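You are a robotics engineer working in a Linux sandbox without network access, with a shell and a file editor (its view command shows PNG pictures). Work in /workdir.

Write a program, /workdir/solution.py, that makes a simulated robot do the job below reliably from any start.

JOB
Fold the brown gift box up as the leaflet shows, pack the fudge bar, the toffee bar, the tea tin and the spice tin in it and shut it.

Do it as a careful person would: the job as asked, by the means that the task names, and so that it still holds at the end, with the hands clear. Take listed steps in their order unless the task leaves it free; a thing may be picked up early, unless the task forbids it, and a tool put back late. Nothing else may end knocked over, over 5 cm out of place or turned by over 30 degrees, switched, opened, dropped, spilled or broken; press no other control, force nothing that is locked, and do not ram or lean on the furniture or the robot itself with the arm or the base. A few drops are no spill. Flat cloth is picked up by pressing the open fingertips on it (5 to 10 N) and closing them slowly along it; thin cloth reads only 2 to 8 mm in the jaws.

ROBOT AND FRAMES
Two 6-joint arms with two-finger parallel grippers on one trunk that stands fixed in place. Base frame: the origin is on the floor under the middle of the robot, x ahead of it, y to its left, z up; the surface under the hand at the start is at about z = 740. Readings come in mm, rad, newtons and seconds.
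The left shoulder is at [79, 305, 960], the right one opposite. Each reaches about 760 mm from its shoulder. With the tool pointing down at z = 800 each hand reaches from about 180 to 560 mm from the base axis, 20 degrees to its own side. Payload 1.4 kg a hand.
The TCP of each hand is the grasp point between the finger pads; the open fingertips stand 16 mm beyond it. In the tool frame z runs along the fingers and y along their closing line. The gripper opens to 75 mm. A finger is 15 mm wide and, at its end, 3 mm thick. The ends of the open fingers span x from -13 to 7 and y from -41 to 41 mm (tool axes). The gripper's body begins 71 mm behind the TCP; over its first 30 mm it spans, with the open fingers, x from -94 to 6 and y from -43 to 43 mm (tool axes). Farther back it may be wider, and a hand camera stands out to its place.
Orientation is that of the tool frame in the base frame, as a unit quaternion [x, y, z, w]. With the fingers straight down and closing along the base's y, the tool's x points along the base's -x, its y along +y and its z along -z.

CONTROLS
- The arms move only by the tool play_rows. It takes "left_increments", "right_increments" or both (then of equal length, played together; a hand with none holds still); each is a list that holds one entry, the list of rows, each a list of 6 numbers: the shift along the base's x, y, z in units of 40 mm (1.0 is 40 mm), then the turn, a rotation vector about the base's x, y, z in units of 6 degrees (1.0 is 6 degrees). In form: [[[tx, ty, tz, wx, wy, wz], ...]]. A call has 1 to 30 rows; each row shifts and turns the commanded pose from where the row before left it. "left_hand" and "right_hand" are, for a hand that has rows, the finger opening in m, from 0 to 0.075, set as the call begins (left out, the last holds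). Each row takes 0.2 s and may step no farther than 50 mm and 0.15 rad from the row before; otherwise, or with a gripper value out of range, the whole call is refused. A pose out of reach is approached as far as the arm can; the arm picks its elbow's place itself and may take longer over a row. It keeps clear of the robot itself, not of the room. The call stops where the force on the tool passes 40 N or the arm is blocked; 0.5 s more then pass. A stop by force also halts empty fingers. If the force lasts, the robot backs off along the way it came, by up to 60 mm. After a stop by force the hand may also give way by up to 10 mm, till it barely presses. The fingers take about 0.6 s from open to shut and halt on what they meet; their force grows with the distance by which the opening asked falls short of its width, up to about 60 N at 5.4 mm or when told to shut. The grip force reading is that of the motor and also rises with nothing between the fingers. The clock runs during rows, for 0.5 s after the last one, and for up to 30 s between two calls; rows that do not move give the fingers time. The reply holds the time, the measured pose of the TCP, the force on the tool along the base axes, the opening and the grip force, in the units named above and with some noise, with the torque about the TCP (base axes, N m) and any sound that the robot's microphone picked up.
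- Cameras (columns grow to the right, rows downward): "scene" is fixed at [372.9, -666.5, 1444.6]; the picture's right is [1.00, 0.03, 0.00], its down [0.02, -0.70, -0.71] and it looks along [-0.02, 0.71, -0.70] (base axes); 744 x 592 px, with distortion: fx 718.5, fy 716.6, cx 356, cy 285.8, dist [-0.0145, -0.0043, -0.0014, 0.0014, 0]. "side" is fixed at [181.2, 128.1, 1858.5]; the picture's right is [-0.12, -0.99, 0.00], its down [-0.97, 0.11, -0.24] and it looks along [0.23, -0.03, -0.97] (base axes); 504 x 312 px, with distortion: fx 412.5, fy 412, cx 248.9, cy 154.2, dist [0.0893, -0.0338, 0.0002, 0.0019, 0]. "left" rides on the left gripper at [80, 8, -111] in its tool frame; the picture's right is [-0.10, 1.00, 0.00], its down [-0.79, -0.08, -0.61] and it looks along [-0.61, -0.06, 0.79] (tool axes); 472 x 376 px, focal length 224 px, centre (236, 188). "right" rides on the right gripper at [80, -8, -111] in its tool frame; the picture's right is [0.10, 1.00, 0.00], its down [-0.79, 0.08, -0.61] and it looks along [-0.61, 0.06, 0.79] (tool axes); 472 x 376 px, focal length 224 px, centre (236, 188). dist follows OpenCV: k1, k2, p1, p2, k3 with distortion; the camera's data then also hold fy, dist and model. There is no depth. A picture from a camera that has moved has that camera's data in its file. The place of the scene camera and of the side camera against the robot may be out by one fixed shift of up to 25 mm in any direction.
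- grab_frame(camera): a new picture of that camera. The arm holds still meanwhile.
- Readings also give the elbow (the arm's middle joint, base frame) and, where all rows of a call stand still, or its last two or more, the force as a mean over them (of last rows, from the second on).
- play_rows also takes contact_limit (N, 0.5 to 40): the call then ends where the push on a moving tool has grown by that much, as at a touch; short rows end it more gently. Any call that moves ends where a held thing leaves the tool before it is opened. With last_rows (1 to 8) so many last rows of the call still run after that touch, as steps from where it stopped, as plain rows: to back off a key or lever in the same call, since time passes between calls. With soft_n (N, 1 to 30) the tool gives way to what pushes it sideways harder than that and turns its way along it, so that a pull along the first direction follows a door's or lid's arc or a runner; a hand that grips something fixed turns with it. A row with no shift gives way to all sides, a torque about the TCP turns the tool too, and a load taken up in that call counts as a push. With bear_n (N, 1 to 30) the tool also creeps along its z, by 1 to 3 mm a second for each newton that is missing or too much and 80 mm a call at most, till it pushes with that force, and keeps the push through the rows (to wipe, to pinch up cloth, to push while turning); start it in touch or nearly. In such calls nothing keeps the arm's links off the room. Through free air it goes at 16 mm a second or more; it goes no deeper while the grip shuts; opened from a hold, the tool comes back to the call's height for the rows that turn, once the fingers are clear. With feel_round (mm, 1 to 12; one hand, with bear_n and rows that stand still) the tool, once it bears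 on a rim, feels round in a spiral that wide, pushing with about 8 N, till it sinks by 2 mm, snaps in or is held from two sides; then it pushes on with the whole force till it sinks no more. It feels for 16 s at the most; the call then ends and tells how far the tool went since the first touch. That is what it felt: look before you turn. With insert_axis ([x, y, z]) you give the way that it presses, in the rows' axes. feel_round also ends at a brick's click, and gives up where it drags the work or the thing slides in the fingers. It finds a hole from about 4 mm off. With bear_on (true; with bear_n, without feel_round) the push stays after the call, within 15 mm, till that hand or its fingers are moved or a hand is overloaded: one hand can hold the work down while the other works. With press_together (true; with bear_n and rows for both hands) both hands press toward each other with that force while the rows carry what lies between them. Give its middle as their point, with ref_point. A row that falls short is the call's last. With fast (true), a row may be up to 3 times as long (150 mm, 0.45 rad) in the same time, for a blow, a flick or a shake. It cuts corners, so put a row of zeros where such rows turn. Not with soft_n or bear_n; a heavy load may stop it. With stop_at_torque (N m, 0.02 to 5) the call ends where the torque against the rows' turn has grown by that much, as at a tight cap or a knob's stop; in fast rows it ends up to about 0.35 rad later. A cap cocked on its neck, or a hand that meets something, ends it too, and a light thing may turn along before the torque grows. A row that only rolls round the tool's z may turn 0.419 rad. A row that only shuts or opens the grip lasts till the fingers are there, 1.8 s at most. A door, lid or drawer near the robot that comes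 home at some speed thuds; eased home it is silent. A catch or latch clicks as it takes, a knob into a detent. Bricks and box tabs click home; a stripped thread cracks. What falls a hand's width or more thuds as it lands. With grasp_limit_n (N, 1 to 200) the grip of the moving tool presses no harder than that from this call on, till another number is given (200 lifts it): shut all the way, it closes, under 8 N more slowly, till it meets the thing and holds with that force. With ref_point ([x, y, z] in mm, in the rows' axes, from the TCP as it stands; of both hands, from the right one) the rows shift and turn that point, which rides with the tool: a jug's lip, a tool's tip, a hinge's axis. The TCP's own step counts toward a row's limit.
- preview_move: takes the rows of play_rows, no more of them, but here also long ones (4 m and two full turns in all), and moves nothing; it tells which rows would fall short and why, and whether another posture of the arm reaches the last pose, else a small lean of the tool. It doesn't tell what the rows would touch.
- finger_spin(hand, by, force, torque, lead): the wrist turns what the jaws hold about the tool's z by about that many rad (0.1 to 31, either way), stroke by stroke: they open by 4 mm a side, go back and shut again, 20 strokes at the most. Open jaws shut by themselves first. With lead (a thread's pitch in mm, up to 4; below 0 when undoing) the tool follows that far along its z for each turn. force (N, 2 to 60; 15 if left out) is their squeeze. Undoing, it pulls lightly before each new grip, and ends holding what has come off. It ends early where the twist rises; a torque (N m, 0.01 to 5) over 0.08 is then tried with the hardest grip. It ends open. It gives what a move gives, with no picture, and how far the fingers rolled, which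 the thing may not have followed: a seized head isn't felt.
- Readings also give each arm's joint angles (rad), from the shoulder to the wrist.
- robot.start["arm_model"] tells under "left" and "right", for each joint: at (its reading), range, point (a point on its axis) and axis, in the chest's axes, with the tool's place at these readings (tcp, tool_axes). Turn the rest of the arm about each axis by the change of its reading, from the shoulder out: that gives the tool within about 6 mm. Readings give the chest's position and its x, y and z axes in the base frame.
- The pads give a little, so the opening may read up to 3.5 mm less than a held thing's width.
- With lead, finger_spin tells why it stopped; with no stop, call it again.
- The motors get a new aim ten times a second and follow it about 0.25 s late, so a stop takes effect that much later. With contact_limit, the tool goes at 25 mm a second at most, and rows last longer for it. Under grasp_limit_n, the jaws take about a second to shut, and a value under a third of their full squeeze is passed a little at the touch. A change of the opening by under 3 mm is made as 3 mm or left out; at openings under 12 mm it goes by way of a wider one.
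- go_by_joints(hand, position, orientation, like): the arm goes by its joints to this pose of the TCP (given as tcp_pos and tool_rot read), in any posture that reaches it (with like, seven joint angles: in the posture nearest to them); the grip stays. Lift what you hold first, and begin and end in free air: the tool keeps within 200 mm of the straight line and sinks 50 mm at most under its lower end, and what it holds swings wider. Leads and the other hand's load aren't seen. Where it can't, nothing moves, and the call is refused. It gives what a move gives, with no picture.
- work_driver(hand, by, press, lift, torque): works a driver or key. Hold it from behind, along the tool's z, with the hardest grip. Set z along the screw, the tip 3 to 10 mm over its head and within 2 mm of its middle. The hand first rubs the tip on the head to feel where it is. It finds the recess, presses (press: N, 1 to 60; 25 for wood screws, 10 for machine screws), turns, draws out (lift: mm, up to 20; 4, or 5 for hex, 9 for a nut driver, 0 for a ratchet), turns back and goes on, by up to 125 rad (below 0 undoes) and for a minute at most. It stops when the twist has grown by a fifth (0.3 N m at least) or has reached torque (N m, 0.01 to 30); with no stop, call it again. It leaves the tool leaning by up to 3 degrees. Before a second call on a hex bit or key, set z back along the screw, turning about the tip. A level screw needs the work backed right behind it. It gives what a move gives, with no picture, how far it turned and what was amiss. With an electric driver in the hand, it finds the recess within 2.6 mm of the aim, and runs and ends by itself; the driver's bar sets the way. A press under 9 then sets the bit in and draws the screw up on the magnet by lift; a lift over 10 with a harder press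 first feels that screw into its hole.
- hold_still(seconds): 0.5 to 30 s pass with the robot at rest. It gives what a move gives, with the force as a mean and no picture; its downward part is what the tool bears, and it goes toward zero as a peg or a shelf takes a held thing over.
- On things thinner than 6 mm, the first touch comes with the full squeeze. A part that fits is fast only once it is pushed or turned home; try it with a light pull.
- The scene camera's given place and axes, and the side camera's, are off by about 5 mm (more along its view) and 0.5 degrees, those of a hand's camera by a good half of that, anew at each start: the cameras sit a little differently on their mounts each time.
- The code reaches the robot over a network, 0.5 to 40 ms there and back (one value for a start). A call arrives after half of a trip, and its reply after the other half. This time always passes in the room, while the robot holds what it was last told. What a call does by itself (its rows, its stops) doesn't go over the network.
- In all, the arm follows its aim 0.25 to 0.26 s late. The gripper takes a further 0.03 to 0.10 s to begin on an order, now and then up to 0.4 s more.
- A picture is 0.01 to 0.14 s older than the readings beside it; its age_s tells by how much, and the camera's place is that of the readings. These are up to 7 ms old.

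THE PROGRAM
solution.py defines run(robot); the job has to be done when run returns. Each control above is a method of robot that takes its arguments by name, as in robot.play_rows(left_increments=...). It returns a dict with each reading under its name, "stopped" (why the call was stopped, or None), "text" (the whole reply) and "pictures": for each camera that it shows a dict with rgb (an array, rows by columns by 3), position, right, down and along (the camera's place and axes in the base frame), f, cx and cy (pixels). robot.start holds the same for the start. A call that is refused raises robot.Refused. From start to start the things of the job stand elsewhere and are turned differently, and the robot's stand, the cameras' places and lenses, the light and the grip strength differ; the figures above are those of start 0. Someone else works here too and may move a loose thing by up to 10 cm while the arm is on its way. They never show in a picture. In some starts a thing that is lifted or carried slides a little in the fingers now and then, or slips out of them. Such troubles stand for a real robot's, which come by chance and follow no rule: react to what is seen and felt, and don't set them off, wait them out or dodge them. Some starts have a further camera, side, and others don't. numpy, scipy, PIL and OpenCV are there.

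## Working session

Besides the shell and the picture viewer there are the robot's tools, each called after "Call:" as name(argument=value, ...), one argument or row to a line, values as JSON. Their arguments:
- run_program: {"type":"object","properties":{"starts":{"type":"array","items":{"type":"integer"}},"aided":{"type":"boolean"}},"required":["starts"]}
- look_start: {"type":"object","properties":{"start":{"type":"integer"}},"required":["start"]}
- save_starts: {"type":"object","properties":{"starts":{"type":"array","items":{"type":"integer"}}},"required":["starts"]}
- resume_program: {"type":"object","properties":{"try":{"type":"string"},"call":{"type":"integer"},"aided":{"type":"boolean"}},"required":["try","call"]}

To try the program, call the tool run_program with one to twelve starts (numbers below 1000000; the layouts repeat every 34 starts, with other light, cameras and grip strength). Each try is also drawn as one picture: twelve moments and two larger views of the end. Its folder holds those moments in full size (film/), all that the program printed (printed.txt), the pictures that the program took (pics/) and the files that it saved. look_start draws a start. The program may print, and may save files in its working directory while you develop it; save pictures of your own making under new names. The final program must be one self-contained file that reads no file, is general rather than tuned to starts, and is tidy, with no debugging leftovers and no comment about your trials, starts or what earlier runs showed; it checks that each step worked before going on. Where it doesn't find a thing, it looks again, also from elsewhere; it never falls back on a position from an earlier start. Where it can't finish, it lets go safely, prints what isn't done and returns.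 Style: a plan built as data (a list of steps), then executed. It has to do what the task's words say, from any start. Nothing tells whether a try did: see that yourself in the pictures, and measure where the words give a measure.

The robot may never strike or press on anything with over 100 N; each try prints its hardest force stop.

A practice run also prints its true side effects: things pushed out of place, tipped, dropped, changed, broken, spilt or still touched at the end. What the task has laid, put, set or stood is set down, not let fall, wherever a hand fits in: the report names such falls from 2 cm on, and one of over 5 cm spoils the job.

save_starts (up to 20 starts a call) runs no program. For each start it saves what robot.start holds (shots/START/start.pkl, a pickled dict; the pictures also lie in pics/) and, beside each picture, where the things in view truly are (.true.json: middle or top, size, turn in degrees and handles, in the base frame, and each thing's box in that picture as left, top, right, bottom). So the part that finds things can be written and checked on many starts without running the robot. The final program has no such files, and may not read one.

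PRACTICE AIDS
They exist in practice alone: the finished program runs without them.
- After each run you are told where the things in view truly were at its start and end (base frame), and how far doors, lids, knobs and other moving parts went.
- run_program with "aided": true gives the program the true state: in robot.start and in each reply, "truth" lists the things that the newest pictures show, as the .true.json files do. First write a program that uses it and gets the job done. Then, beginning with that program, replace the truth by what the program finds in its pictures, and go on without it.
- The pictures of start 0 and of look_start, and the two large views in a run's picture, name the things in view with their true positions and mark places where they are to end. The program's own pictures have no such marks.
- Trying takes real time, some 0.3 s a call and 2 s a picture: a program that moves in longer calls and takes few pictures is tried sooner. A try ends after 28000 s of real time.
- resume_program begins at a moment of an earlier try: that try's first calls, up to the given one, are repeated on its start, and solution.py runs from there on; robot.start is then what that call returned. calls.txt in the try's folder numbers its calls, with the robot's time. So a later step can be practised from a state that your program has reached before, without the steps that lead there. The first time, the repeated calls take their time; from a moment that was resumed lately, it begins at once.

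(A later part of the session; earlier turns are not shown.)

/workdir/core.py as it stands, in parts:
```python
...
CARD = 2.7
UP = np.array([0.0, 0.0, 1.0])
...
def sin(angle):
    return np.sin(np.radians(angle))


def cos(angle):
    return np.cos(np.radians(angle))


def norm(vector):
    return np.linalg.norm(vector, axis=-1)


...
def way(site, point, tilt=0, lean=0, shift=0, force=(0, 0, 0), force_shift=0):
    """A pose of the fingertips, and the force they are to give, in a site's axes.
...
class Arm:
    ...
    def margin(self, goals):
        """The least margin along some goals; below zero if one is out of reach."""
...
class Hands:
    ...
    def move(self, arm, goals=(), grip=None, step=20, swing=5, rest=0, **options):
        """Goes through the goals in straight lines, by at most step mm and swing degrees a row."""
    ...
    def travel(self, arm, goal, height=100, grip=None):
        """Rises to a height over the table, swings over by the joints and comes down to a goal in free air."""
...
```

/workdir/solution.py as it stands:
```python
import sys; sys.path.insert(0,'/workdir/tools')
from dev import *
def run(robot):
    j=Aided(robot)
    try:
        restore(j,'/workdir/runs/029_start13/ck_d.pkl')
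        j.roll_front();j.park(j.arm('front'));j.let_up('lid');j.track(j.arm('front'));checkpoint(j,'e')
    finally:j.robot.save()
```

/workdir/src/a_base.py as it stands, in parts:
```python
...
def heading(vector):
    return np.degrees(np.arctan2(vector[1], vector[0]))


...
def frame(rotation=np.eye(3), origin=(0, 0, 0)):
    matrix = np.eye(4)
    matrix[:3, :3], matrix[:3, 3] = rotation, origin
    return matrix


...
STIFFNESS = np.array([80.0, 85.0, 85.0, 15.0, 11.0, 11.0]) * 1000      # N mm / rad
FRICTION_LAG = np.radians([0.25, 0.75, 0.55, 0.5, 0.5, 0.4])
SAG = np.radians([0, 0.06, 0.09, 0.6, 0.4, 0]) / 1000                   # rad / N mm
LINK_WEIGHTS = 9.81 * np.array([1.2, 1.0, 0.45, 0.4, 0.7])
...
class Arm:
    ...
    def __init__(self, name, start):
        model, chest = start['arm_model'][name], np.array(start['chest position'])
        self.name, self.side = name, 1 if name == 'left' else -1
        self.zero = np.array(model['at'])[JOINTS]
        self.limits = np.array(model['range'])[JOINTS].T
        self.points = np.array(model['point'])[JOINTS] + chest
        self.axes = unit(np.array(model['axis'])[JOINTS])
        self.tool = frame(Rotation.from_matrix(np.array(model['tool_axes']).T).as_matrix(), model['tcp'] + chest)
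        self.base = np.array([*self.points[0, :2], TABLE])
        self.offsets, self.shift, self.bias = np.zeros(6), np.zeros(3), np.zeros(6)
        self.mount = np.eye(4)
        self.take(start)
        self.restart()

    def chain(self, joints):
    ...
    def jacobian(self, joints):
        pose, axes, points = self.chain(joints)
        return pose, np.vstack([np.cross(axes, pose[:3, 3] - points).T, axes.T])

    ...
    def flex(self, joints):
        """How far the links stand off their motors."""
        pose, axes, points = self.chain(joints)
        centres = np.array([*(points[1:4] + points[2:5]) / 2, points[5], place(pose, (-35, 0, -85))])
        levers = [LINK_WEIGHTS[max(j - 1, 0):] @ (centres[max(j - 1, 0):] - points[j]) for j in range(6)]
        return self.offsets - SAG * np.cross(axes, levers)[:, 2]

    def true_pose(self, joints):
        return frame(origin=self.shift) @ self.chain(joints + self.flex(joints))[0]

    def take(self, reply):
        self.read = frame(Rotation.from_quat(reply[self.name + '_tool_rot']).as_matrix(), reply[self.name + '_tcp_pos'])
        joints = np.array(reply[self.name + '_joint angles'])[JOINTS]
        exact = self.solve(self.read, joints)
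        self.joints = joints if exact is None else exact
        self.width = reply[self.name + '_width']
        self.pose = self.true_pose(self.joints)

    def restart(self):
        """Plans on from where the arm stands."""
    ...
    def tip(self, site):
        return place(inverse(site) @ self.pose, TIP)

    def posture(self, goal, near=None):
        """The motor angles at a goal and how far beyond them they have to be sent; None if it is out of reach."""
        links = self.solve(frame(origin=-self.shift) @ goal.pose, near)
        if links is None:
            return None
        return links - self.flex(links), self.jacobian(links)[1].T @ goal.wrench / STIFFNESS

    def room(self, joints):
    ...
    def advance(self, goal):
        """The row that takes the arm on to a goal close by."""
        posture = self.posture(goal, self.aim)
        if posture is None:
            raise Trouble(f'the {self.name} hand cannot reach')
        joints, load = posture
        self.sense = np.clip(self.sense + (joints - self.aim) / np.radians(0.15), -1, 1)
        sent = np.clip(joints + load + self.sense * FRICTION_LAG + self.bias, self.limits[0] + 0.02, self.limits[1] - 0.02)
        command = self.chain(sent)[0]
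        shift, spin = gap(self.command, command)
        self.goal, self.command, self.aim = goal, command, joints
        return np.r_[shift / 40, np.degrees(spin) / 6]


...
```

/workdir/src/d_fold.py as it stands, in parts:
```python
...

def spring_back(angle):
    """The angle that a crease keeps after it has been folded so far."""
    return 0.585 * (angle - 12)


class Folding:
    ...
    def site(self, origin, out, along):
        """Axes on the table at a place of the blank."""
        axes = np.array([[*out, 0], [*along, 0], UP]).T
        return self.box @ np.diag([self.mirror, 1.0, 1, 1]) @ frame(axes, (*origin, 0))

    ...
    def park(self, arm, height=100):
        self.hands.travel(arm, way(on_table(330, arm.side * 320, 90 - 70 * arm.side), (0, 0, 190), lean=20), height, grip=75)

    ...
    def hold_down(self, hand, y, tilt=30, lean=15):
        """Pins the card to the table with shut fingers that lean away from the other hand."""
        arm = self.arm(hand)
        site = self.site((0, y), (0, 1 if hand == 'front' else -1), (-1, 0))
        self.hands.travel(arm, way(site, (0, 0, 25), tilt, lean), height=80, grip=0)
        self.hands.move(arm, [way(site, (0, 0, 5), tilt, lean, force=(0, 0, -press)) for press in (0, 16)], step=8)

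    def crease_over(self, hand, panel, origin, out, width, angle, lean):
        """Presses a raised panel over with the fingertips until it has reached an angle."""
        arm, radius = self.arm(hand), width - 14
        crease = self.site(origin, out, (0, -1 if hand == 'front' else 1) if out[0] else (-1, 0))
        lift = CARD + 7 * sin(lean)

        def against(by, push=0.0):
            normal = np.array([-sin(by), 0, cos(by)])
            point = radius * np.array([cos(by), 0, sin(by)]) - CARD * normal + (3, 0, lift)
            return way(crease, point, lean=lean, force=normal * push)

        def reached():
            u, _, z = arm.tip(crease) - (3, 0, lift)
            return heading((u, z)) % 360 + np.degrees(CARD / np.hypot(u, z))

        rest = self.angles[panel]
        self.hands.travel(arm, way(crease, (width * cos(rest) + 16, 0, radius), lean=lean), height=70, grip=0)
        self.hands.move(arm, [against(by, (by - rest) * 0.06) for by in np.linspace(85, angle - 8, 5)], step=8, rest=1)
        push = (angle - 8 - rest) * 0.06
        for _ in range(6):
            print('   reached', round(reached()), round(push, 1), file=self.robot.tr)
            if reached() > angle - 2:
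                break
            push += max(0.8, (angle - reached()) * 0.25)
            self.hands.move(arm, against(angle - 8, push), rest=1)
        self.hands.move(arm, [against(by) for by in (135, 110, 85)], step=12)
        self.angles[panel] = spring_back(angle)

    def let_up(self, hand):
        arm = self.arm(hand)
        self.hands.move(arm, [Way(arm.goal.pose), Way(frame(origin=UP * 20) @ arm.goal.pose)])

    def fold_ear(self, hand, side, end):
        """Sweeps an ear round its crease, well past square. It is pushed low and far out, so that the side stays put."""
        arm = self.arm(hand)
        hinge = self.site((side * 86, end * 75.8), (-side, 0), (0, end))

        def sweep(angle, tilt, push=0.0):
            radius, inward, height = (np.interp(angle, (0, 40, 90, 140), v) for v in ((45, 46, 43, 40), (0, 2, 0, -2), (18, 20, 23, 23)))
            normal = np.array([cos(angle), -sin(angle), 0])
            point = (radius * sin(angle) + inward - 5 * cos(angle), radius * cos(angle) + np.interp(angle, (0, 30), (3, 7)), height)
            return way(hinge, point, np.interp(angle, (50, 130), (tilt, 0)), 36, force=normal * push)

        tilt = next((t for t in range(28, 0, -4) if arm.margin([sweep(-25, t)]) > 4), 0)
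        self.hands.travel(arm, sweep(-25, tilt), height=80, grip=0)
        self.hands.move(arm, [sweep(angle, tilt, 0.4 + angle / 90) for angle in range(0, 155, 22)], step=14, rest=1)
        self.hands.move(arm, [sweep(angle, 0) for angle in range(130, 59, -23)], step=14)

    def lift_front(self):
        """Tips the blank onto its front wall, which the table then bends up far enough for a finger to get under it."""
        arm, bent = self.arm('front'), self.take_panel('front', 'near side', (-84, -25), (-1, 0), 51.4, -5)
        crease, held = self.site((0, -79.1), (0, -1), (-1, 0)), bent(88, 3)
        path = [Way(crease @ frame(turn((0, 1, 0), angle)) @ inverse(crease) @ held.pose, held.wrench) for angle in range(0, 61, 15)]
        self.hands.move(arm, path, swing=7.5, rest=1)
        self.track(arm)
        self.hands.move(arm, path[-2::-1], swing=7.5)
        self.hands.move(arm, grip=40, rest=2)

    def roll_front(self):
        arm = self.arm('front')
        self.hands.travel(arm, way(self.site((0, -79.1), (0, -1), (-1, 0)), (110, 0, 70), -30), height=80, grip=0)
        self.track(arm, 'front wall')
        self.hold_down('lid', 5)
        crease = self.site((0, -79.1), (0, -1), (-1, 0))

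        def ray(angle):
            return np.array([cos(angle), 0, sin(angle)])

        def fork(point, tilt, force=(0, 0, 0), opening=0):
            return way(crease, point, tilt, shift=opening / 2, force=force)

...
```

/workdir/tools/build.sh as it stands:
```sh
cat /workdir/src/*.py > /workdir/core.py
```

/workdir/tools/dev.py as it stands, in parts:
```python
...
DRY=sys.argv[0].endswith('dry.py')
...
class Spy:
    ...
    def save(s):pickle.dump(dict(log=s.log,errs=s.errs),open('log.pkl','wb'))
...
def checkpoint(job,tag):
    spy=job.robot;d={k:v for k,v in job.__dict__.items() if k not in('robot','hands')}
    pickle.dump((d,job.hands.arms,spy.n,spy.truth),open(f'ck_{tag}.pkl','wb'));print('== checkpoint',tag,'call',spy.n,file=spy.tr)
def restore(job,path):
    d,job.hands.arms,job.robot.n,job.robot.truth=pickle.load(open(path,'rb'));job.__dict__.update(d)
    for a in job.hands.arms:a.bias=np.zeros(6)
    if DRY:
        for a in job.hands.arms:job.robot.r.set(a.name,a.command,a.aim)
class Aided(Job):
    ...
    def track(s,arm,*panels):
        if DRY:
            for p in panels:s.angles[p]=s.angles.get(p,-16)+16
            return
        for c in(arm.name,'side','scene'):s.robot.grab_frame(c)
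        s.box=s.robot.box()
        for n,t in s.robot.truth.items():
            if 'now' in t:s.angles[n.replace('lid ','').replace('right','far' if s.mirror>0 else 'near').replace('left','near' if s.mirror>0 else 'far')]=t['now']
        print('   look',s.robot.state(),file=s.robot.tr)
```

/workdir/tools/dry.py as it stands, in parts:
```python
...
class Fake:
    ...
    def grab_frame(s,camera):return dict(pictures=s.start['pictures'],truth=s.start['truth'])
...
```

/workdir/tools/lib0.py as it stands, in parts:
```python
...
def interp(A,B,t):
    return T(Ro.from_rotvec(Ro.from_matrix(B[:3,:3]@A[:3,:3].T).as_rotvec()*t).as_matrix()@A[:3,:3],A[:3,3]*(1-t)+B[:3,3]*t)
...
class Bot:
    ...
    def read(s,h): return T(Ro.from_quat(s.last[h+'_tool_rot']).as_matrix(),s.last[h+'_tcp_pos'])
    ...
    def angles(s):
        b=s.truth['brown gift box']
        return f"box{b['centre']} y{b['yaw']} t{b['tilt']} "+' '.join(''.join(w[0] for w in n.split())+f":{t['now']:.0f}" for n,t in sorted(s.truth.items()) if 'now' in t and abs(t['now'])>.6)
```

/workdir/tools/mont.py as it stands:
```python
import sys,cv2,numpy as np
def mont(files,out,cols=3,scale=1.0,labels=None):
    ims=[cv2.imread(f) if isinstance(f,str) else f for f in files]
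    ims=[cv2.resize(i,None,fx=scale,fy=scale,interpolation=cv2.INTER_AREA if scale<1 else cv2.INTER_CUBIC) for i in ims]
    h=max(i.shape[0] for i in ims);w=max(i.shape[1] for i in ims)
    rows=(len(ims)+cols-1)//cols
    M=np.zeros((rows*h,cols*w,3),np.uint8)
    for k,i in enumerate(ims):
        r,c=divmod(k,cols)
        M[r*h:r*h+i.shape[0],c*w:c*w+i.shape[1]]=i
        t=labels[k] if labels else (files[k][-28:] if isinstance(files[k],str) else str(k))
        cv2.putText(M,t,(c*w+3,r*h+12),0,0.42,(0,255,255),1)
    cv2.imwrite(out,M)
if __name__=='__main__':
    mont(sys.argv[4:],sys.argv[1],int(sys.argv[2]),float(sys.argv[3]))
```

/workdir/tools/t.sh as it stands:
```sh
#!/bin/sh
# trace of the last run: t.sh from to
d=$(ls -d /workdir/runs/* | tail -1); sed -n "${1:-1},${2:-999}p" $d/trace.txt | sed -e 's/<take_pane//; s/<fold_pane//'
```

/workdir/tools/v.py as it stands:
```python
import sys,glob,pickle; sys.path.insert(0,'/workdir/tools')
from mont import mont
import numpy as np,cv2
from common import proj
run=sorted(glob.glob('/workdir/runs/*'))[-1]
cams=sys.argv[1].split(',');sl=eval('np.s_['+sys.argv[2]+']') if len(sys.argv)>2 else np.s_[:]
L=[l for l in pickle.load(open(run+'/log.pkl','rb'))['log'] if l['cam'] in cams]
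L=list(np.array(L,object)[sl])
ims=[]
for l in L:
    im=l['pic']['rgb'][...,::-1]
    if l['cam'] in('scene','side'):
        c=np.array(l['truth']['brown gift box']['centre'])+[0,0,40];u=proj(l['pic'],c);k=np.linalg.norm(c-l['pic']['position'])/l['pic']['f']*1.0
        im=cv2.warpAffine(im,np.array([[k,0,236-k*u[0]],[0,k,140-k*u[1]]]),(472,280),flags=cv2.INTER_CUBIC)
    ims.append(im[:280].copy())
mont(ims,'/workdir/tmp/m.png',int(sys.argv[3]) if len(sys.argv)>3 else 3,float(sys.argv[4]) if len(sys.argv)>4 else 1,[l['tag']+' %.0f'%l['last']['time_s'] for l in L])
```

Call:
resume_program(
  try="029_start13",
  call=136,
  aided=true,
)

```text
start 13: the program ran to its end; ended at 215 s after 37 calls; force stops 0; side effects: none; picture: runs/033_start13/film.png
truly, at the start (base frame, mm): brown gift box middle [456.0, 40.0, 741.0], turned -44.0 degrees; fudge bar middle [650.0, 379.0, 751.0], turned 25.0 degrees; brown gift box inside top [457.0, 41.0, 743.0], turned -44.0 degrees; toffee bar middle [365.0, -286.0, 751.0], turned 74.0 degrees; tea tin middle [437.0, 303.0, 751.0], turned -140.0 degrees; spice tin middle [550.0, -225.0, 751.0], turned 171.0 degrees; brown gift box inner wall middle [343.0, -77.0, 741.0], turned to -0.0 degrees (shut 90.0, open 0.0); brown gift box wall top middle [363.0, -57.0, 741.0], turned to -0.0 degrees (shut 90.0, open 0.0); brown gift box front wall middle [383.0, -36.0, 741.0], turned to -0.0 degrees (shut 90.0, open 0.0); brown gift box right front ear middle [462.0, -112.0, 741.0], turned to -0.0 degrees (shut 90.0, open 0.0); brown gift box left front ear middle [304.0, 40.0, 741.0], turned to -0.0 degrees (shut 90.0, open 0.0); brown gift box left side middle [377.0, 116.0, 741.0], turned to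 -0.0 degrees (shut 90.0, open 0.0); brown gift box right side middle [535.0, -36.0, 741.0], turned to -0.0 degrees (shut 90.0, open 0.0); brown gift box left back ear middle [449.0, 191.0, 741.0], turned to 0.0 degrees (shut 90.0, open 0.0); brown gift box back wall middle [528.0, 115.0, 741.0], turned to -0.0 degrees (shut 90.0, open 0.0); brown gift box left lid wing middle [528.0, 258.0, 741.0], turned to 0.0 degrees (shut 90.0, open 0.0)
truly, at the end (base frame, mm): brown gift box middle [383.0, -101.0, 742.0], turned 0.0 degrees; fudge bar middle [650.0, 379.0, 751.0], turned 25.0 degrees; brown gift box inside top [383.0, -99.0, 743.0], turned 0.0 degrees; toffee bar middle [365.0, -329.0, 751.0], turned 92.0 degrees; tea tin middle [434.0, 304.0, 751.0], turned -145.0 degrees; spice tin middle [550.0, -225.0, 751.0], turned 171.0 degrees; brown gift box left side middle [285.0, -100.0, 763.0], turned to 57.8 degrees (shut 90.0, open 0.0); brown gift box back wall middle [384.0, 4.0, 742.0], turned to 0.1 degrees (shut 90.0, open 0.0); brown gift box left back ear middle [309.0, -14.0, 777.0], turned to 68.0 degrees (shut 90.0, open 0.0); brown gift box right back ear middle [458.0, -16.0, 778.0], turned to 71.4 degrees (shut 90.0, open 0.0); brown gift box right side middle [481.0, -101.0, 763.0], turned to 57.7 degrees (shut 90.0, open 0.0); brown gift box front wall middle [382.0, -193.0, 764.0], turned to 60.4 degrees (shut 90.0, open 0.0); brown gift box left front ear middle [310.0, -180.0, 779.0], turned to 82.8 degrees (shut 90.0, open 0.0); brown gift box wall top middle [382.0, -207.0, 789.0], turned to 0.8 degrees (shut 90.0, open 0.0); brown gift box right front ear middle [456.0, -180.0, 779.0], turned to 83.2 degrees (shut 90.0, open 0.0); brown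 gift box inner wall middle [382.0, -220.0, 814.0], turned to 0.9 degrees (shut 90.0, open 0.0)
truly, parts that move: brown gift box inner wall turns from 90 (shut) to 0 (open) degrees: -0 at the start, -0 to 7.8 on the way, 0.9 at the end; brown gift box wall top turns from 90 (shut) to 0 (open) degrees: -0 at the start, -0 to 11.6 on the way, 0.8 at the end; brown gift box front wall turns from 90 (shut) to 0 (open) degrees: -0 at the start, -0 to 112 on the way, 60.4 at the end; brown gift box right front ear turns from 90 (shut) to 0 (open) degrees: -0 at the start, -0 to 151.2 on the way, 83.2 at the end; brown gift box left front ear turns from 90 (shut) to 0 (open) degrees: -0 at the start, -0 to 151.6 on the way, 82.8 at the end; brown gift box left side turns from 90 (shut) to 0 (open) degrees: -0 at the start, -0 to 73.1 on the way, 57.8 at the end; brown gift box right side turns from 90 (shut) to 0 (open) degrees: -0 at the start, -0 to 64.3 on the way, 57.7 at the end; brown gift box left back ear turns from 90 (shut) to 0 (open) degrees: 0 at the start, 0 to 68 on the way, 68 at the end
```

```bash
cd /workdir; sh tools/t.sh 7;  python tools/v.py right 1:10 3 0.9
```

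```text
145 t198 roll_fron:460 r e-1,-3,-4 F2,-2,0 w0 fw:63 iw:5 lfe:76 ls:66 rfe:76 wt:6
146 t199 roll_fron:461 r e-2,-4,-5 F-2,-3,1 w50 fw:81 lfe:85 rfe:85
147 t199 roll_fron:462 r e-3,-1,-4 F0,-2,-3 w50 
   look 
151 t201 roll_fron:465 r e-2,0,-4 F3,-3,0 w50 fw:94 lfe:100 rfe:99
153 t202 roll_fron:465 r e-4,-9,-10 F-1,-4,2 w50 fw:98 lfe:110 rfe:109 wt:8
155 t203 roll_fron:465 r e-4,-14,-6 F1,-4,7 w50 fw:101 iw:8 lfe:120 ls:64 rfe:119 wt:12
157 t204 roll_fron:465 r e-4,-18,-5 F-1,-4,10 w51 fw:109 iw:1 lfe:147 ls:62 rfe:146 rs:62 wt:4
159 t206 roll_fron:465 r e-3,-15,10 F-2,-4,13 w51 fw:112 lfe:152 ls:59 rfe:151 rs:59
161 t207 roll_fron:465 r e-1,-14,17 F-1,-1,5 w50 fw:110 lfe:142 ls:56 rfe:142 rs:56 wt:1
163 t209 roll_fron:467 r e-3,-9,-1 F-3,-3,2 w0 fw:102 iw:6 lfe:114 rfe:113 wt:8
   look 
167 t210 roll_fron:469 r e-2,-19,0 F0,-4,1 w40 fw:107 iw:3 lfe:132 rfe:132 wt:6
168 t211 travel:283<park r e-1,-10,-1 F1,-1,-2 w40 fw:97 lfe:102 ls:58 rfe:102 wt:4
169 t214 travel:284<park r e-2,0,0 F1,1,0 w75 fw:60 iw:1 lfe:83 rfe:83 rs:58 wt:1
170 t215 let_up:411 l e-6,5,-3 F1,-1,-3 w0 
   look 
== checkpoint e call 173
```

```bash
cd /workdir
python - <<'E'
s=open('src/d_fold.py').read()
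a=s.index("    def crease_over(");b=s.index("    def let_up(")
open('tmp/crease_over.txt','w').write(s[a:b]);s=s[:a]+s[b:]
a=s.index("    def roll_front(")
s=s[:a]+'''    def crease_front(self):
        """Pinches the inner wall and bends it back over the front wall."""
        arm, where = self.arm('front'), ((0, -79.1), (0, -1), (-1, 0))
        self.hands.travel(arm, way(self.site(*where), (120, 0, 70), -45), height=80, grip=50)
        self.track(arm, 'front wall')
        crease = self.site(*where)

        def bent(wall, inner, press=3):
            return way(crease, UP * CARD + 51 * ray(wall) + 6.7 * ray((wall + inner) / 2) + 18 * ray(inner), inner - 90, force=(0, 0, -press))

        self.hands.move(arm, [way(crease, point, -48, shift=-25) for point in ((112, 0, 30), (78, 0, 18), (70, 0, 33))], step=12)
        self.hands.move(arm, bent(42, 42, 0), grip=0, grasp_limit_n=200, rest=2)
        self.hands.move(arm, [bent(*angles) for angles in np.linspace((42, 42), (12, 138), 7)], swing=7.5, rest=1)
        self.track(arm)
        self.hands.move(arm, [bent(16, 110), bent(22, 82, 0)], swing=7.5)
        self.hands.move(arm, grip=52, rest=1)

    def roll_front(self):
        arm, where = self.arm('front'), ((0, -79.1), (0, -1), (-1, 0))
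        self.hands.travel(arm, way(self.site(*where), (95, 0, 90), -30), height=95, grip=52)
        self.track(arm, 'front wall')
        self.hold_down('lid', 5)
        crease = self.site(*where)

        def fork(wall, tilt, up=43, opening=52, roll=0, toward=270):
            force = ray(wall + 90) * np.interp(wall, (22, 55, 90), (0, 3.5, 5.5)) + ray(toward) * roll
            return way(crease, UP * CARD + up * ray(wall) + CARD * ray(wall - 90), tilt, shift=-opening / 2, force=force)

        self.hands.move(arm, way(crease, (112, 0, 14), -45, shift=-26))
        self.hands.move(arm, [way(crease, (60, 0, 14), -45, shift=-26, force=(-1.5, 0, 0))], step=12)
        for wall in (45, 65, 78, 87):
            self.hands.move(arm, fork(wall, -45), step=8)
        self.track(arm)
        for stage in (-33, 43, 50, 1), (-22, 42, 47, 2), (-11, 38, 44, 3, 300), (0, 32, 40, 4, 320):
            self.hands.move(arm, fork(87, *stage), step=6, swing=4, grip=stage[2])
            self.robot.grab_frame(arm.name)
        self.hands.move(arm, way(crease, (-4, 0, 20)), grip=0, grasp_limit_n=30, step=5, rest=3)
        self.track(arm)
        self.hands.move(arm, grip=40, rest=2)
'''
s=s.replace("def spring_back(",'''def ray(angle):
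    return np.array([cos(angle), 0, sin(angle)])


def spring_back(''')
open('src/d_fold.py','w').write(s)
E
sed -i 's/        j.roll_front();/        j.crease_front();checkpoint(j,"d2");j.roll_front();/' solution.py
sh tools/build.sh; python tools/dry.py 13 2>&1 | tail
```

```text
time 43
```

Call:
resume_program(
  try="029_start13",
  call=136,
  aided=true,
)

```text
start 13: the program ran to its end; ended at 226 s after 47 calls; force stops 0; side effects: none; picture: runs/034_start13/film.png
truly, at the start (base frame, mm): brown gift box middle [456.0, 40.0, 741.0], turned -44.0 degrees; fudge bar middle [650.0, 379.0, 751.0], turned 25.0 degrees; brown gift box inside top [457.0, 41.0, 743.0], turned -44.0 degrees; toffee bar middle [365.0, -286.0, 751.0], turned 74.0 degrees; tea tin middle [437.0, 303.0, 751.0], turned -140.0 degrees; spice tin middle [550.0, -225.0, 751.0], turned 171.0 degrees; brown gift box inner wall middle [343.0, -77.0, 741.0], turned to -0.0 degrees (shut 90.0, open 0.0); brown gift box wall top middle [363.0, -57.0, 741.0], turned to -0.0 degrees (shut 90.0, open 0.0); brown gift box front wall middle [383.0, -36.0, 741.0], turned to -0.0 degrees (shut 90.0, open 0.0); brown gift box right front ear middle [462.0, -112.0, 741.0], turned to -0.0 degrees (shut 90.0, open 0.0); brown gift box left front ear middle [304.0, 40.0, 741.0], turned to -0.0 degrees (shut 90.0, open 0.0); brown gift box left side middle [377.0, 116.0, 741.0], turned to -0.0 degrees (shut 90.0, open 0.0); brown gift box right side middle [535.0, -36.0, 741.0], turned to -0.0 degrees (shut 90.0, open 0.0); brown gift box left back ear middle [449.0, 191.0, 741.0], turned to 0.0 degrees (shut 90.0, open 0.0); brown gift box back wall middle [528.0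, 115.0, 741.0], turned to -0.0 degrees (shut 90.0, open 0.0); brown gift box left lid wing middle [528.0, 258.0, 741.0], turned to 0.0 degrees (shut 90.0, open 0.0)
truly, at the end (base frame, mm): brown gift box middle [384.0, -96.0, 742.0], turned 0.0 degrees; fudge bar middle [650.0, 379.0, 751.0], turned 25.0 degrees; brown gift box inside top [384.0, -95.0, 743.0], turned 0.0 degrees; toffee bar middle [365.0, -329.0, 751.0], turned 92.0 degrees; tea tin middle [434.0, 304.0, 751.0], turned -145.0 degrees; spice tin middle [550.0, -225.0, 751.0], turned 171.0 degrees; brown gift box left side middle [291.0, -96.0, 766.0], turned to 69.5 degrees (shut 90.0, open 0.0); brown gift box left back ear middle [316.0, -10.0, 775.0], turned to 67.8 degrees (shut 90.0, open 0.0); brown gift box back wall middle [385.0, 8.0, 741.0], turned to -0.0 degrees (shut 90.0, open 0.0); brown gift box right back ear middle [452.0, -12.0, 775.0], turned to 71.2 degrees (shut 90.0, open 0.0); brown gift box right side middle [477.0, -97.0, 766.0], turned to 69.6 degrees (shut 90.0, open 0.0); brown gift box front wall middle [384.0, -191.0, 762.0], turned to 54.4 degrees (shut 90.0, open 0.0); brown gift box left front ear middle [317.0, -180.0, 775.0], turned to 73.7 degrees (shut 90.0, open 0.0); brown gift box inner wall middle [384.0, -198.0, 811.0], turned to 59.3 degrees (shut 90.0, open 0.0); brown gift box right front ear middle [451.0, -181.0, 775.0], turned to 73.8 degrees (shut 90.0, open 0.0); brown gift box wall top middle [384.0, -207.0, 786.0], turned to 1.5 degrees (shut 90.0, open 0.0)
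truly, parts that move: brown gift box inner wall turns from 90 (shut) to 0 (open) degrees: -0 at the start, -0 to 115.8 on the way, 59.3 at the end; brown gift box wall top turns from 90 (shut) to 0 (open) degrees: -0 at the start, -0 to 10.3 on the way, 1.5 at the end; brown gift box front wall turns from 90 (shut) to 0 (open) degrees: -0 at the start, -0 to 98.8 on the way, 54.4 at the end; brown gift box right front ear turns from 90 (shut) to 0 (open) degrees: -0 at the start, -0 to 122.1 on the way, 73.8 at the end; brown gift box left front ear turns from 90 (shut) to 0 (open) degrees: -0 at the start, -0 to 121.2 on the way, 73.7 at the end; brown gift box left side turns from 90 (shut) to 0 (open) degrees: -0 at the start, -0 to 73.1 on the way, 69.5 at the end; brown gift box right side turns from 90 (shut) to 0 (open) degrees: -0 at the start, -0 to 71.6 on the way, 69.6 at the end; brown gift box left back ear turns from 90 (shut) to 0 (open) degrees: 0 at the start, 0 to 68 on the way, 67.8 at the end
```

```bash
cd /workdir; sh tools/t.sh 3;  python tools/v.py right 1:10 3 0.9
```

```text
   look 
142 t190 crease_fr:425 r e-2,0,-2 F4,-3,-3 w50 B:(383,-98,743,0,1) fw:24
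143 t191 crease_fr:426 r e0,1,0 F0,2,-1 w2 B:(384,-90,745,0,2) fw:29 iw:5 wt:5
144 t196 crease_fr:427 r e1,5,-2 F-6,-4,4 w2 B:(386,-96,742,-2,0) fw:10 iw:116 lfe:71 wt:10
   look 
148 t198 crease_fr:429 r e1,1,-2 F5,0,0 w2 B:(384,-96,742,0,0) fw:19 iw:61 lfe:67 wt:2
149 t199 crease_fr:430 r e0,1,-2 F2,1,-2 w52 iw:59
== checkpoint d2 call 149
150 t201 travel:284<roll_fron r e-1,1,-2 F0,0,2 w52 
   look 
154 t205 travel:284<hold_down l e-2,0,0 F0,0,2 w0 
155 t206 hold_down:383<roll_fron l e-4,4,-5 F0,1,19 w0 
156 t208 roll_fron:443 r e1,1,2 F-2,2,2 w52 
157 t209 roll_fron:444 r e0,-1,3 F4,-6,0 w52 fw:49 iw:86 lfe:71 ls:70 wt:5
158 t210 roll_fron:446 r e0,4,5 F3,-3,-1 w52 fw:58 iw:84 lfe:74 ls:68 rfe:79
159 t212 roll_fron:446 r e-1,6,4 F3,-4,-2 w52 fw:70 iw:72 lfe:80 ls:66 rfe:81 wt:3
160 t212 roll_fron:446 r e-1,6,3 F5,-5,-3 w52 fw:82 iw:62 lfe:86 rfe:88 wt:1
161 t213 roll_fron:446 r e-1,6,2 F3,-6,-2 w52 fw:90 iw:54 lfe:97 rfe:98
   look 
165 t214 roll_fron:449 r e-1,11,4 F-1,-3,0 w49 fw:97 iw:56 lfe:109 ls:68 rfe:110 rs:66
167 t215 roll_fron:449 r e-1,12,8 F-2,-4,1 w46 iw:60 lfe:114 rfe:115 rs:68 wt:4
169 t216 roll_fron:449 r e-1,12,17 F-3,-6,9 w43 fw:99 lfe:117 ls:70 rfe:118
171 t218 roll_fron:449 r e-1,14,29 F-4,-5,17 w40 iw:62 lfe:119 rfe:120 rs:70 wt:7
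173 t220 roll_fron:451 r e0,28,39 F1,2,23 w0 iw:68 lfe:121 ls:72 rfe:122
   look 
177 t221 roll_fron:453 r e1,46,42 F-1,6,22 w39 fw:97 iw:72 rs:72 wt:5
178 t222 travel:283<park r e-1,1,-1 F1,1,-4 w40 fw:54 iw:59 lfe:74 ls:70 rfe:74 rs:70 wt:2
179 t225 travel:284<park r e-2,1,-1 F4,0,2 w75 
180 t226 let_up:387 l e-6,4,-9 F0,2,-4 w0 
   look 
== checkpoint e call 183
```

```bash
cd /workdir
python - <<'E'
s=open('src/a_base.py').read()
s=s.replace("SAG = np.radians([0, 0.06, 0.09, 0.6, 0.4, 0]) / 1000 ","SAG = np.radians([0.06, 0.06, 0.09, 0.6, 0.4, 0.4]) / 1000")
s=s.replace("""    def true_pose(self, joints):
        return frame(origin=self.shift) @ self.chain(joints + self.flex(joints))[0]
""","""    def true_pose(self, joints, torques=0):
        return frame(origin=self.shift) @ self.chain(joints + self.flex(joints) - SAG * torques)[0]
""")
s=s.replace("""        self.width = reply[self.name + '_width']
        self.pose = self.true_pose(self.joints)
""","""        self.width = reply[self.name + '_width']
        self.torques = np.zeros(6) if self.sent is None else STIFFNESS * (self.sent - self.joints)
        self.pose = self.true_pose(self.joints, self.torques)
""")
s=s.replace("        self.mount = np.eye(4)\n","        self.mount, self.sent = np.eye(4), None\n")
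s=s.replace("""        return links - self.flex(links), self.jacobian(links)[1].T @ goal.wrench / STIFFNESS
""","""        torques = self.jacobian(links)[1].T @ goal.wrench
        return links - self.flex(links) + SAG * torques, torques / STIFFNESS
""")
s=s.replace("        self.goal, self.command, self.aim = goal, command, joints\n","        self.goal, self.command, self.aim, self.sent = goal, command, joints, joints + load\n")
open('src/a_base.py','w').write(s)
s=open('src/d_fold.py').read()
c='''    def crease_over(self, hand, panel, origin, out, width, angle, lean):
        """Presses a raised panel over with the fingertips until it has reached an angle."""
        arm, radius = self.arm(hand), width - 13
        crease = self.site(origin, out, (0, -1 if hand == 'front' else 1) if out[0] else (-1, 0))
        corner = np.array([3, 0, CARD / 2 + 7 * sin(lean)])

        def against(by, push=0.0):
            return way(crease, radius * ray(by) + CARD / 2 * ray(by - 90) + corner, lean=lean, force=ray(by + 95) * push)

        def reached():
            return heading((arm.tip(crease) - corner)[::2]) % 360 + 2

        rest = self.angles[panel]
        self.hands.travel(arm, way(crease, (width * cos(rest) + 16, 0, radius), lean=lean), height=70, grip=0)
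        self.hands.move(arm, [against(by, min(5, (by - rest) * 0.08)) for by in (85, 100, 115, 130)] + [against(145, 9)], step=8, rest=1)
        push = 9
        for _ in range(7):
            print('   reached', round(reached()), round(push, 1), file=self.robot.tr)
            if reached() > angle - 3:
                break
            push += 2
            self.hands.move(arm, against(min(angle, reached() + 12), push), step=4, rest=1)
        self.hands.move(arm, [against(by) for by in (135, 110, 85)], step=12)
        self.angles[panel] = spring_back(angle)

'''
s=s.replace("    def let_up(",c+"    def let_up(").replace(", 24, ",", 22, ")
open('src/d_fold.py','w').write(s)
s=open('tools/dev.py').read()
s=s.replace("a.bias=np.zeros(6)\n","a.bias=np.zeros(6);a.sent=getattr(a,'sent',None)\n")
open('tools/dev.py','w').write(s)
E
cat > solution.py <<'E'
import sys; sys.path.insert(0,'/workdir/tools')
from dev import *
def run(robot):
    j=Aided(robot)
    try:
        restore(j,'/workdir/runs/027_start13/ck_b.pkl')
        j.hands.travel(j.arm('front'),way(j.site((110,-40),(1,0),(0,-1)),(0,0,70),lean=30),70)
        j.hold_down('lid',55,25,20)
        j.crease_over('front','far side',(84,-30),(1,0),51.4,168,30)
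        j.crease_over('front','near side',(-84,-30),(-1,0),51.4,168,30)
        j.hands.travel(j.arm('front'),way(j.site((0,-150),(1,0),(0,-1)),(0,0,90),lean=30),70)
        j.track(j.arm('front'));checkpoint(j,'b2')
    finally:j.robot.save()
E
sh tools/build.sh; python tools/dry.py 13 2>&1 | tail -20
```

```text
time 22
```

Call:
resume_program(
  try="027_start13",
  call=103,
  aided=true,
)

```text
start 13: the program ran to its end; ended at 151 s after 27 calls; force stops 0; side effects: giftbox is still touched; picture: runs/035_start13/film.png
truly, at the start (base frame, mm): brown gift box middle [456.0, 40.0, 741.0], turned -44.0 degrees; fudge bar middle [650.0, 379.0, 751.0], turned 25.0 degrees; brown gift box inside top [457.0, 41.0, 743.0], turned -44.0 degrees; toffee bar middle [365.0, -286.0, 751.0], turned 74.0 degrees; tea tin middle [437.0, 303.0, 751.0], turned -140.0 degrees; spice tin middle [550.0, -225.0, 751.0], turned 171.0 degrees; brown gift box inner wall middle [343.0, -77.0, 741.0], turned to -0.0 degrees (shut 90.0, open 0.0); brown gift box wall top middle [363.0, -57.0, 741.0], turned to -0.0 degrees (shut 90.0, open 0.0); brown gift box front wall middle [383.0, -36.0, 741.0], turned to -0.0 degrees (shut 90.0, open 0.0); brown gift box right front ear middle [462.0, -112.0, 741.0], turned to -0.0 degrees (shut 90.0, open 0.0); brown gift box left front ear middle [304.0, 40.0, 741.0], turned to -0.0 degrees (shut 90.0, open 0.0); brown gift box left side middle [377.0, 116.0, 741.0], turned to -0.0 degrees (shut 90.0, open 0.0); brown gift box right side middle [535.0, -36.0, 741.0], turned to -0.0 degrees (shut 90.0, open 0.0); brown gift box left back ear middle [449.0, 191.0, 741.0], turned to 0.0 degrees (shut 90.0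, open 0.0); brown gift box back wall middle [528.0, 115.0, 741.0], turned to -0.0 degrees (shut 90.0, open 0.0); brown gift box left lid wing middle [528.0, 258.0, 741.0], turned to 0.0 degrees (shut 90.0, open 0.0)
truly, at the end (base frame, mm): brown gift box middle [386.0, -99.0, 741.0], turned 0.0 degrees; fudge bar middle [650.0, 379.0, 751.0], turned 25.0 degrees; brown gift box inside top [386.0, -97.0, 743.0], turned 0.0 degrees; toffee bar middle [364.0, -325.0, 751.0], turned 92.0 degrees; tea tin middle [434.0, 304.0, 751.0], turned -145.0 degrees; spice tin middle [550.0, -225.0, 751.0], turned 171.0 degrees; brown gift box back wall middle [386.0, 6.0, 742.0], turned to 0.0 degrees (shut 90.0, open 0.0); brown gift box left side middle [303.0, -99.0, 767.0], turned to 93.0 degrees (shut 90.0, open 0.0); brown gift box inner wall middle [386.0, -261.0, 742.0], turned to 0.3 degrees (shut 90.0, open 0.0); brown gift box left back ear middle [284.0, -1.0, 768.0], turned to -41.0 degrees (shut 90.0, open 0.0); brown gift box right back ear middle [477.0, 5.0, 766.0], turned to -8.8 degrees (shut 90.0, open 0.0); brown gift box wall top middle [386.0, -232.0, 742.0], turned to 0.5 degrees (shut 90.0, open 0.0); brown gift box right side middle [472.0, -99.0, 767.0], turned to 84.4 degrees (shut 90.0, open 0.0); brown gift box front wall middle [386.0, -203.0, 742.0], turned to 0.1 degrees (shut 90.0, open 0.0); brown gift box right front ear middle [477.0, -203.0, 766.0], turned to -8.9 degrees (shut 90.0, open 0.0); brown gift box lid middle [386.0, 106.0, 742.0], turned to -0.1 degrees (shut 90.0, open 0.0)
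truly, parts that move: brown gift box inner wall turns from 90 (shut) to 0 (open) degrees: -0 at the start, -0 to 0.3 on the way, 0.3 at the end; brown gift box wall top turns from 90 (shut) to 0 (open) degrees: -0 at the start, -0 to 0.5 on the way, 0.5 at the end; brown gift box front wall turns from 90 (shut) to 0 (open) degrees: -0 at the start, -0 to 0.1 on the way, 0.1 at the end; brown gift box right front ear turns from 90 (shut) to 0 (open) degrees: -0 at the start, -24.9 to -0 on the way, -8.9 at the end; brown gift box left front ear turns from 90 (shut) to 0 (open) degrees: -0 at the start, -78.9 to -0 on the way, -41 at the end; brown gift box left side turns from 90 (shut) to 0 (open) degrees: -0 at the start, -0 to 161.4 on the way, 93 at the end; brown gift box right side turns from 90 (shut) to 0 (open) degrees: -0 at the start, -0 to 145.5 on the way, 84.4 at the end; brown gift box left back ear turns from 90 (shut) to 0 (open) degrees: 0 at the start, -78.9 to 0 on the way, -41 at the end
```

```bash
cd /workdir; sh tools/t.sh 3
```

```text
106 t122 hold_down:385 l e-1,-3,3 F0,2,21 w0 
107 t123 travel:286<crease_ov r e0,-1,1 F4,0,0 w0 
108 t126 crease_ov:401 r e8,1,-1 F5,0,6 w0 rbe:-5 rfe:-5 rs:137
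   reached 138 9
109 t127 crease_ov:408 r e11,2,1 F7,0,8 w0 rbe:-8 rfe:-8
   reached 137 11
110 t128 crease_ov:408 r e10,2,-1 F8,1,10 w0 rbe:-11 rfe:-11 rs:140
   reached 142 13
111 t129 crease_ov:408 r e12,2,-2 F5,0,13 w0 rbe:-14 rfe:-14
   reached 144 15
112 t130 crease_ov:408 r e14,2,-1 F6,-1,15 w0 rbe:-16 rfe:-16 rs:142
   reached 144 17
113 t131 crease_ov:408 r e15,3,-1 F7,-1,16 w0 rbe:-18 rfe:-18
   reached 143 19
114 t132 crease_ov:408 r e16,3,-2 F8,0,18 w0 rbe:-20 rfe:-21 rs:144
   reached 143 21
115 t133 crease_ov:408 r e16,3,-3 F6,1,19 w0 rbe:-25 rfe:-25 rs:146
116 t135 crease_ov:409 r e-2,-1,0 F-5,0,1 w0 rbe:-9 rfe:-9 rs:85
117 t137 travel:286<crease_ov r e-2,-1,2 F0,-2,0 w0 
118 t140 crease_ov:401 r e-5,-1,1 F-7,-2,10 w0 lbe:-11 lfe:-11 ls:140
   reached 139 9
119 t142 crease_ov:408 r e-5,-1,3 F-7,-2,12 w0 lbe:-20 lfe:-20 ls:144
   reached 143 11
120 t142 crease_ov:408 r e-5,0,4 F-7,-1,16 w0 lbe:-28 lfe:-28 ls:147
   reached 147 13
121 t143 crease_ov:408 r e-4,0,5 F-5,0,18 w0 lbe:-37 lfe:-37 ls:150
   reached 150 15
122 t144 crease_ov:408 r e-1,1,1 F-2,0,14 w0 lbe:-70 lfe:-70 ls:159
   reached 160 17
123 t145 crease_ov:408 r e0,2,4 F-5,-1,22 w0 lbe:-78 lfe:-78 ls:161
   reached 162 19
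124 t146 crease_ov:408 r e0,2,4 F-4,-1,24 w0 
   reached 163 21
125 t147 crease_ov:408 r e0,2,4 F-2,0,26 w0 
126 t149 crease_ov:409 r e-1,-1,0 F1,-2,0 w0 lbe:-41 lfe:-41 ls:93
127 t151 travel:286 r e-2,0,-1 F-4,0,0 w0 
   look 
== checkpoint b2 call 130
```

```bash
cd /workdir
python - <<'E'
s=open('src/d_fold.py').read()
a=s.index("    def crease_over(");b=s.index("    def let_up(")
s=s[:a]+'''    def crease_over(self, hand, panel, origin, out, width, angle, lean):
        """Presses a raised panel over with the fingertips until it has reached an angle."""
        arm, radius = self.arm(hand), width - 11
        crease = self.site(origin, out, (0, -1 if hand == 'front' else 1) if out[0] else (-1, 0))
        corner = np.array([3, 0, CARD / 2 + 7 * sin(lean)])

        def against(by, push=0.0):
            return way(crease, radius * ray(by) + CARD / 2 * ray(by - 90) + corner, lean=lean, force=ray(by + 88) * push)

        def reached():
            return heading((arm.tip(crease) - corner)[::2]) % 360 + 2

        rest, push = self.angles[panel], 9
        self.hands.travel(arm, way(crease, (width * cos(rest) + 18, 0, radius * sin(rest)), lean=lean), height=70, grip=0)
        self.hands.move(arm, [against(by, np.clip((by - rest) * 0.1, 0, 5)) for by in (85, 100, 115, 130)] + [against(138, push)], step=10)
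        while reached() < angle - 3 and push < 24:
            print('   reached', round(reached()), round(push, 1), round(norm((arm.tip(crease) - corner)[::2])), file=self.robot.tr)
            push += 3
            self.hands.move(arm, against(min(angle, reached() + 6), push), rest=1)
        self.hands.move(arm, [against(by) for by in (135, 110, 80)], step=15)
        self.angles[panel] = spring_back(angle)

'''+s[b:]
a=s.index("    def fold_ear(");b=s.index("    def lift_front(")
s=s[:a]+'''    def fold_ear(self, hand, side, end):
        """Sweeps an ear round its crease, well past square. It is pushed low and far out, so that the side stays put."""
        arm, where = self.arm(hand), ('near', 'far')[side > 0]
        hinge = self.site((side * 85, end * 75.8), (-side, 0), (0, end))
        ear, wall = min(0, self.angles[f"{where} {('front', 'back')[end > 0]} ear"]), self.angles[where + ' side']

        def sweep(angle, tilt, push=0.0):
            radius, inward, height = (np.interp(angle, (0, 40, 90, 140), v) for v in ((45, 46, 43, 40), (0, 2, 0, -3), (18, 20, 23, 23)))
            normal = np.array([cos(angle), -sin(angle), 0])
            point = (radius * sin(angle) + inward - 5 * cos(angle), radius * cos(angle) + np.interp(angle, (0, 30), (3, 7)), height)
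            return way(hinge, point, np.interp(angle, (50, 130), (tilt, 0)), 36, force=normal * push)

        def outside(tilt):
            return way(hinge, (58 * sin(ear) - 40 * cos(wall) - 18, 58 * cos(ear) - 9, 18), tilt, 36)

        tilt = next((t for t in range(20, 0, -4) if arm.margin([outside(t)]) > 4), 0)
        self.hands.travel(arm, outside(tilt), height=70, grip=0)
        self.hands.move(arm, [sweep(angle, tilt, 0.5 + angle / 120) for angle in np.linspace(0, 166, 8)], step=18, rest=1)
        self.hands.move(arm, [sweep(angle, 0) for angle in range(135, 59, -25)], step=20)

'''+s[b:]
a=s.index("    def crease_front(")
open('tmp/crease_front.txt','w').write(s[a:])
s=s[:a]+'''    def roll_front(self):
        arm, where = self.arm('front'), ((0, -79.1), (0, -1), (-1, 0))
        self.hands.travel(arm, way(self.site(*where), (120, 0, 60), -45), height=80, grip=0)
        self.track(arm, 'front wall')
        self.hold_down('lid', 5)
        crease = self.site(*where)

        def fork(point, tilt, force=(0, 0, 0), opening=0):
            return way(crease, point, tilt, shift=opening / 2, force=force)

        def scoop(angle):
            return fork(88 * ray(angle), np.interp(angle, (40, 80), (-45, -30)), ray(angle + 90) * min(2, angle / 25))

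        def over(bend, push):
            point = UP * 52.4 + 6.7 * ray(90 + min(bend, 100)) + 35 * ray(90 + bend) + CARD / 2 * ray(bend)
            return fork(point, np.interp(bend, (100, 150), (-30, 0)), ray(180 + bend) * push, 50)

        self.hands.move(arm, way(crease, (112, 0, 14), -45))
        self.hands.move(arm, [scoop(angle) for angle in range(10, 71, 20)] + [fork((28, 0, 68), -30)], step=14)
        self.hands.move(arm, grip=50, rest=1)
        self.hands.move(arm, over(0, 2.5))
        self.track(arm)
        for bend in range(25, 151, 25):
            self.hands.move(arm, over(bend, 4.5 + bend / 100), step=6, swing=4)
            self.robot.grab_frame(arm.name)
        self.hands.move(arm, way(crease, (-4, 0, 20)), grip=0, grasp_limit_n=30, step=5, rest=3)
        self.track(arm)
        self.hands.move(arm, grip=40, rest=2)
'''
open('src/d_fold.py','w').write(s)
s=open('tools/dev.py').read()
s=s.replace("        if DRY:\n            for p in panels:","        if DRY:\n            for e in product(('near','far'),('front','back')):s.angles.setdefault('%s %s ear'%e,-40)\n            for p in panels:")
open('tools/dev.py','w').write(s)
E
cat > solution.py <<'E'
import sys; sys.path.insert(0,'/workdir/tools')
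from dev import *
def run(robot):
    j=Aided(robot)
    try:
        restore(j,'/workdir/runs/035_start13/ck_b2.pkl')
        j.crease_over('front','far side',(84,-30),(1,0),51.4,160,30)
        j.track(j.arm('front'))
        for s in(1,-1):j.fold_ear('front',s,-1)
        j.let_up('lid');j.hands.travel(j.arm('lid'),way(j.site((0,140),(1,0),(0,1)),(0,0,80),lean=30),70)
        j.track(j.arm('lid'))
        j.hold_down('front',-10)
        for s in(1,-1):j.fold_ear('lid',s,1)
        j.park(j.arm('lid'));j.let_up('front');checkpoint(j,'c')
        j.lift_front();checkpoint(j,'d');j.roll_front();j.park(j.arm('front'));j.let_up('lid');j.track(j.arm('front'));checkpoint(j,'e')
    finally:j.robot.save()
E
sh tools/build.sh; python tools/dry.py 13 2>&1 | tail -20
```

```text
WARN travel:286<crease_ov arms 35 right finger finger
WARN crease_ov:401 arms 22 right finger finger
WARN crease_ov:406 arms 30 right finger finger
WARN travel:286<fold_ear chest 17 left body
time 97
```

Call:
resume_program(
  try="035_start13",
  call=130,
  aided=true,
)

```text
start 13: the program ran to its end; ended at 258 s after 85 calls; force stops 0; side effects: none; picture: runs/036_start13/film.png
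truly, at the start (base frame, mm): brown gift box middle [456.0, 40.0, 741.0], turned -44.0 degrees; fudge bar middle [650.0, 379.0, 751.0], turned 25.0 degrees; brown gift box inside top [457.0, 41.0, 743.0], turned -44.0 degrees; toffee bar middle [365.0, -286.0, 751.0], turned 74.0 degrees; tea tin middle [437.0, 303.0, 751.0], turned -140.0 degrees; spice tin middle [550.0, -225.0, 751.0], turned 171.0 degrees; brown gift box inner wall middle [343.0, -77.0, 741.0], turned to -0.0 degrees (shut 90.0, open 0.0); brown gift box wall top middle [363.0, -57.0, 741.0], turned to -0.0 degrees (shut 90.0, open 0.0); brown gift box front wall middle [383.0, -36.0, 741.0], turned to -0.0 degrees (shut 90.0, open 0.0); brown gift box right front ear middle [462.0, -112.0, 741.0], turned to -0.0 degrees (shut 90.0, open 0.0); brown gift box left front ear middle [304.0, 40.0, 741.0], turned to -0.0 degrees (shut 90.0, open 0.0); brown gift box left side middle [377.0, 116.0, 741.0], turned to -0.0 degrees (shut 90.0, open 0.0); brown gift box right side middle [535.0, -36.0, 741.0], turned to -0.0 degrees (shut 90.0, open 0.0); brown gift box left back ear middle [449.0, 191.0, 741.0], turned to 0.0 degrees (shut 90.0, open 0.0); brown gift box back wall middle [528.0, 115.0, 741.0], turned to -0.0 degrees (shut 90.0, open 0.0); brown gift box left lid wing middle [528.0, 258.0, 741.0], turned to 0.0 degrees (shut 90.0, open 0.0)
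truly, at the end (base frame, mm): brown gift box middle [381.0, -99.0, 742.0], turned 0.0 degrees; fudge bar middle [650.0, 379.0, 751.0], turned 25.0 degrees; brown gift box inside top [381.0, -98.0, 743.0], turned 0.0 degrees; toffee bar middle [365.0, -323.0, 751.0], turned 94.0 degrees; tea tin middle [434.0, 304.0, 751.0], turned -145.0 degrees; spice tin middle [551.0, -225.0, 751.0], turned 171.0 degrees; brown gift box left back ear middle [326.0, -23.0, 767.0], turned to 88.3 degrees (shut 90.0, open 0.0); brown gift box left side middle [297.0, -99.0, 767.0], turned to 90.4 degrees (shut 90.0, open 0.0); brown gift box right back ear middle [437.0, -21.0, 767.0], turned to 83.9 degrees (shut 90.0, open 0.0); brown gift box back wall middle [382.0, 5.0, 742.0], turned to -0.0 degrees (shut 90.0, open 0.0); brown gift box right side middle [465.0, -100.0, 767.0], turned to 90.4 degrees (shut 90.0, open 0.0); brown gift box left front ear middle [326.0, -176.0, 767.0], turned to 88.6 degrees (shut 90.0, open 0.0); brown gift box front wall middle [381.0, -195.0, 761.0], turned to 50.9 degrees (shut 90.0, open 0.0); brown gift box right front ear middle [436.0, -176.0, 767.0], turned to 87.7 degrees (shut 90.0, open 0.0); brown gift box inner wall middle [381.0, -191.0, 806.0], turned to 29.1 degrees (shut 90.0, open 0.0); brown gift box wall top middle [381.0, -210.0, 785.0], turned to 53.8 degrees (shut 90.0, open 0.0)
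truly, parts that move: brown gift box inner wall turns from 90 (shut) to 0 (open) degrees: -0 at the start, -0 to 63.5 on the way, 29.1 at the end; brown gift box wall top turns from 90 (shut) to 0 (open) degrees: -0 at the start, -0 to 98 on the way, 53.8 at the end; brown gift box front wall turns from 90 (shut) to 0 (open) degrees: -0 at the start, -0 to 91 on the way, 50.9 at the end; brown gift box right front ear turns from 90 (shut) to 0 (open) degrees: -0 at the start, -78.8 to 171.5 on the way, 87.7 at the end; brown gift box left front ear turns from 90 (shut) to 0 (open) degrees: -0 at the start, -78.9 to 171.1 on the way, 88.6 at the end; brown gift box left side turns from 90 (shut) to 0 (open) degrees: -0 at the start, -0 to 161.4 on the way, 90.4 at the end; brown gift box right side turns from 90 (shut) to 0 (open) degrees: -0 at the start, -0 to 161.2 on the way, 90.4 at the end; brown gift box left back ear turns from 90 (shut) to 0 (open) degrees: 0 at the start, -78.9 to 172 on the way, 88.3 at the end
```

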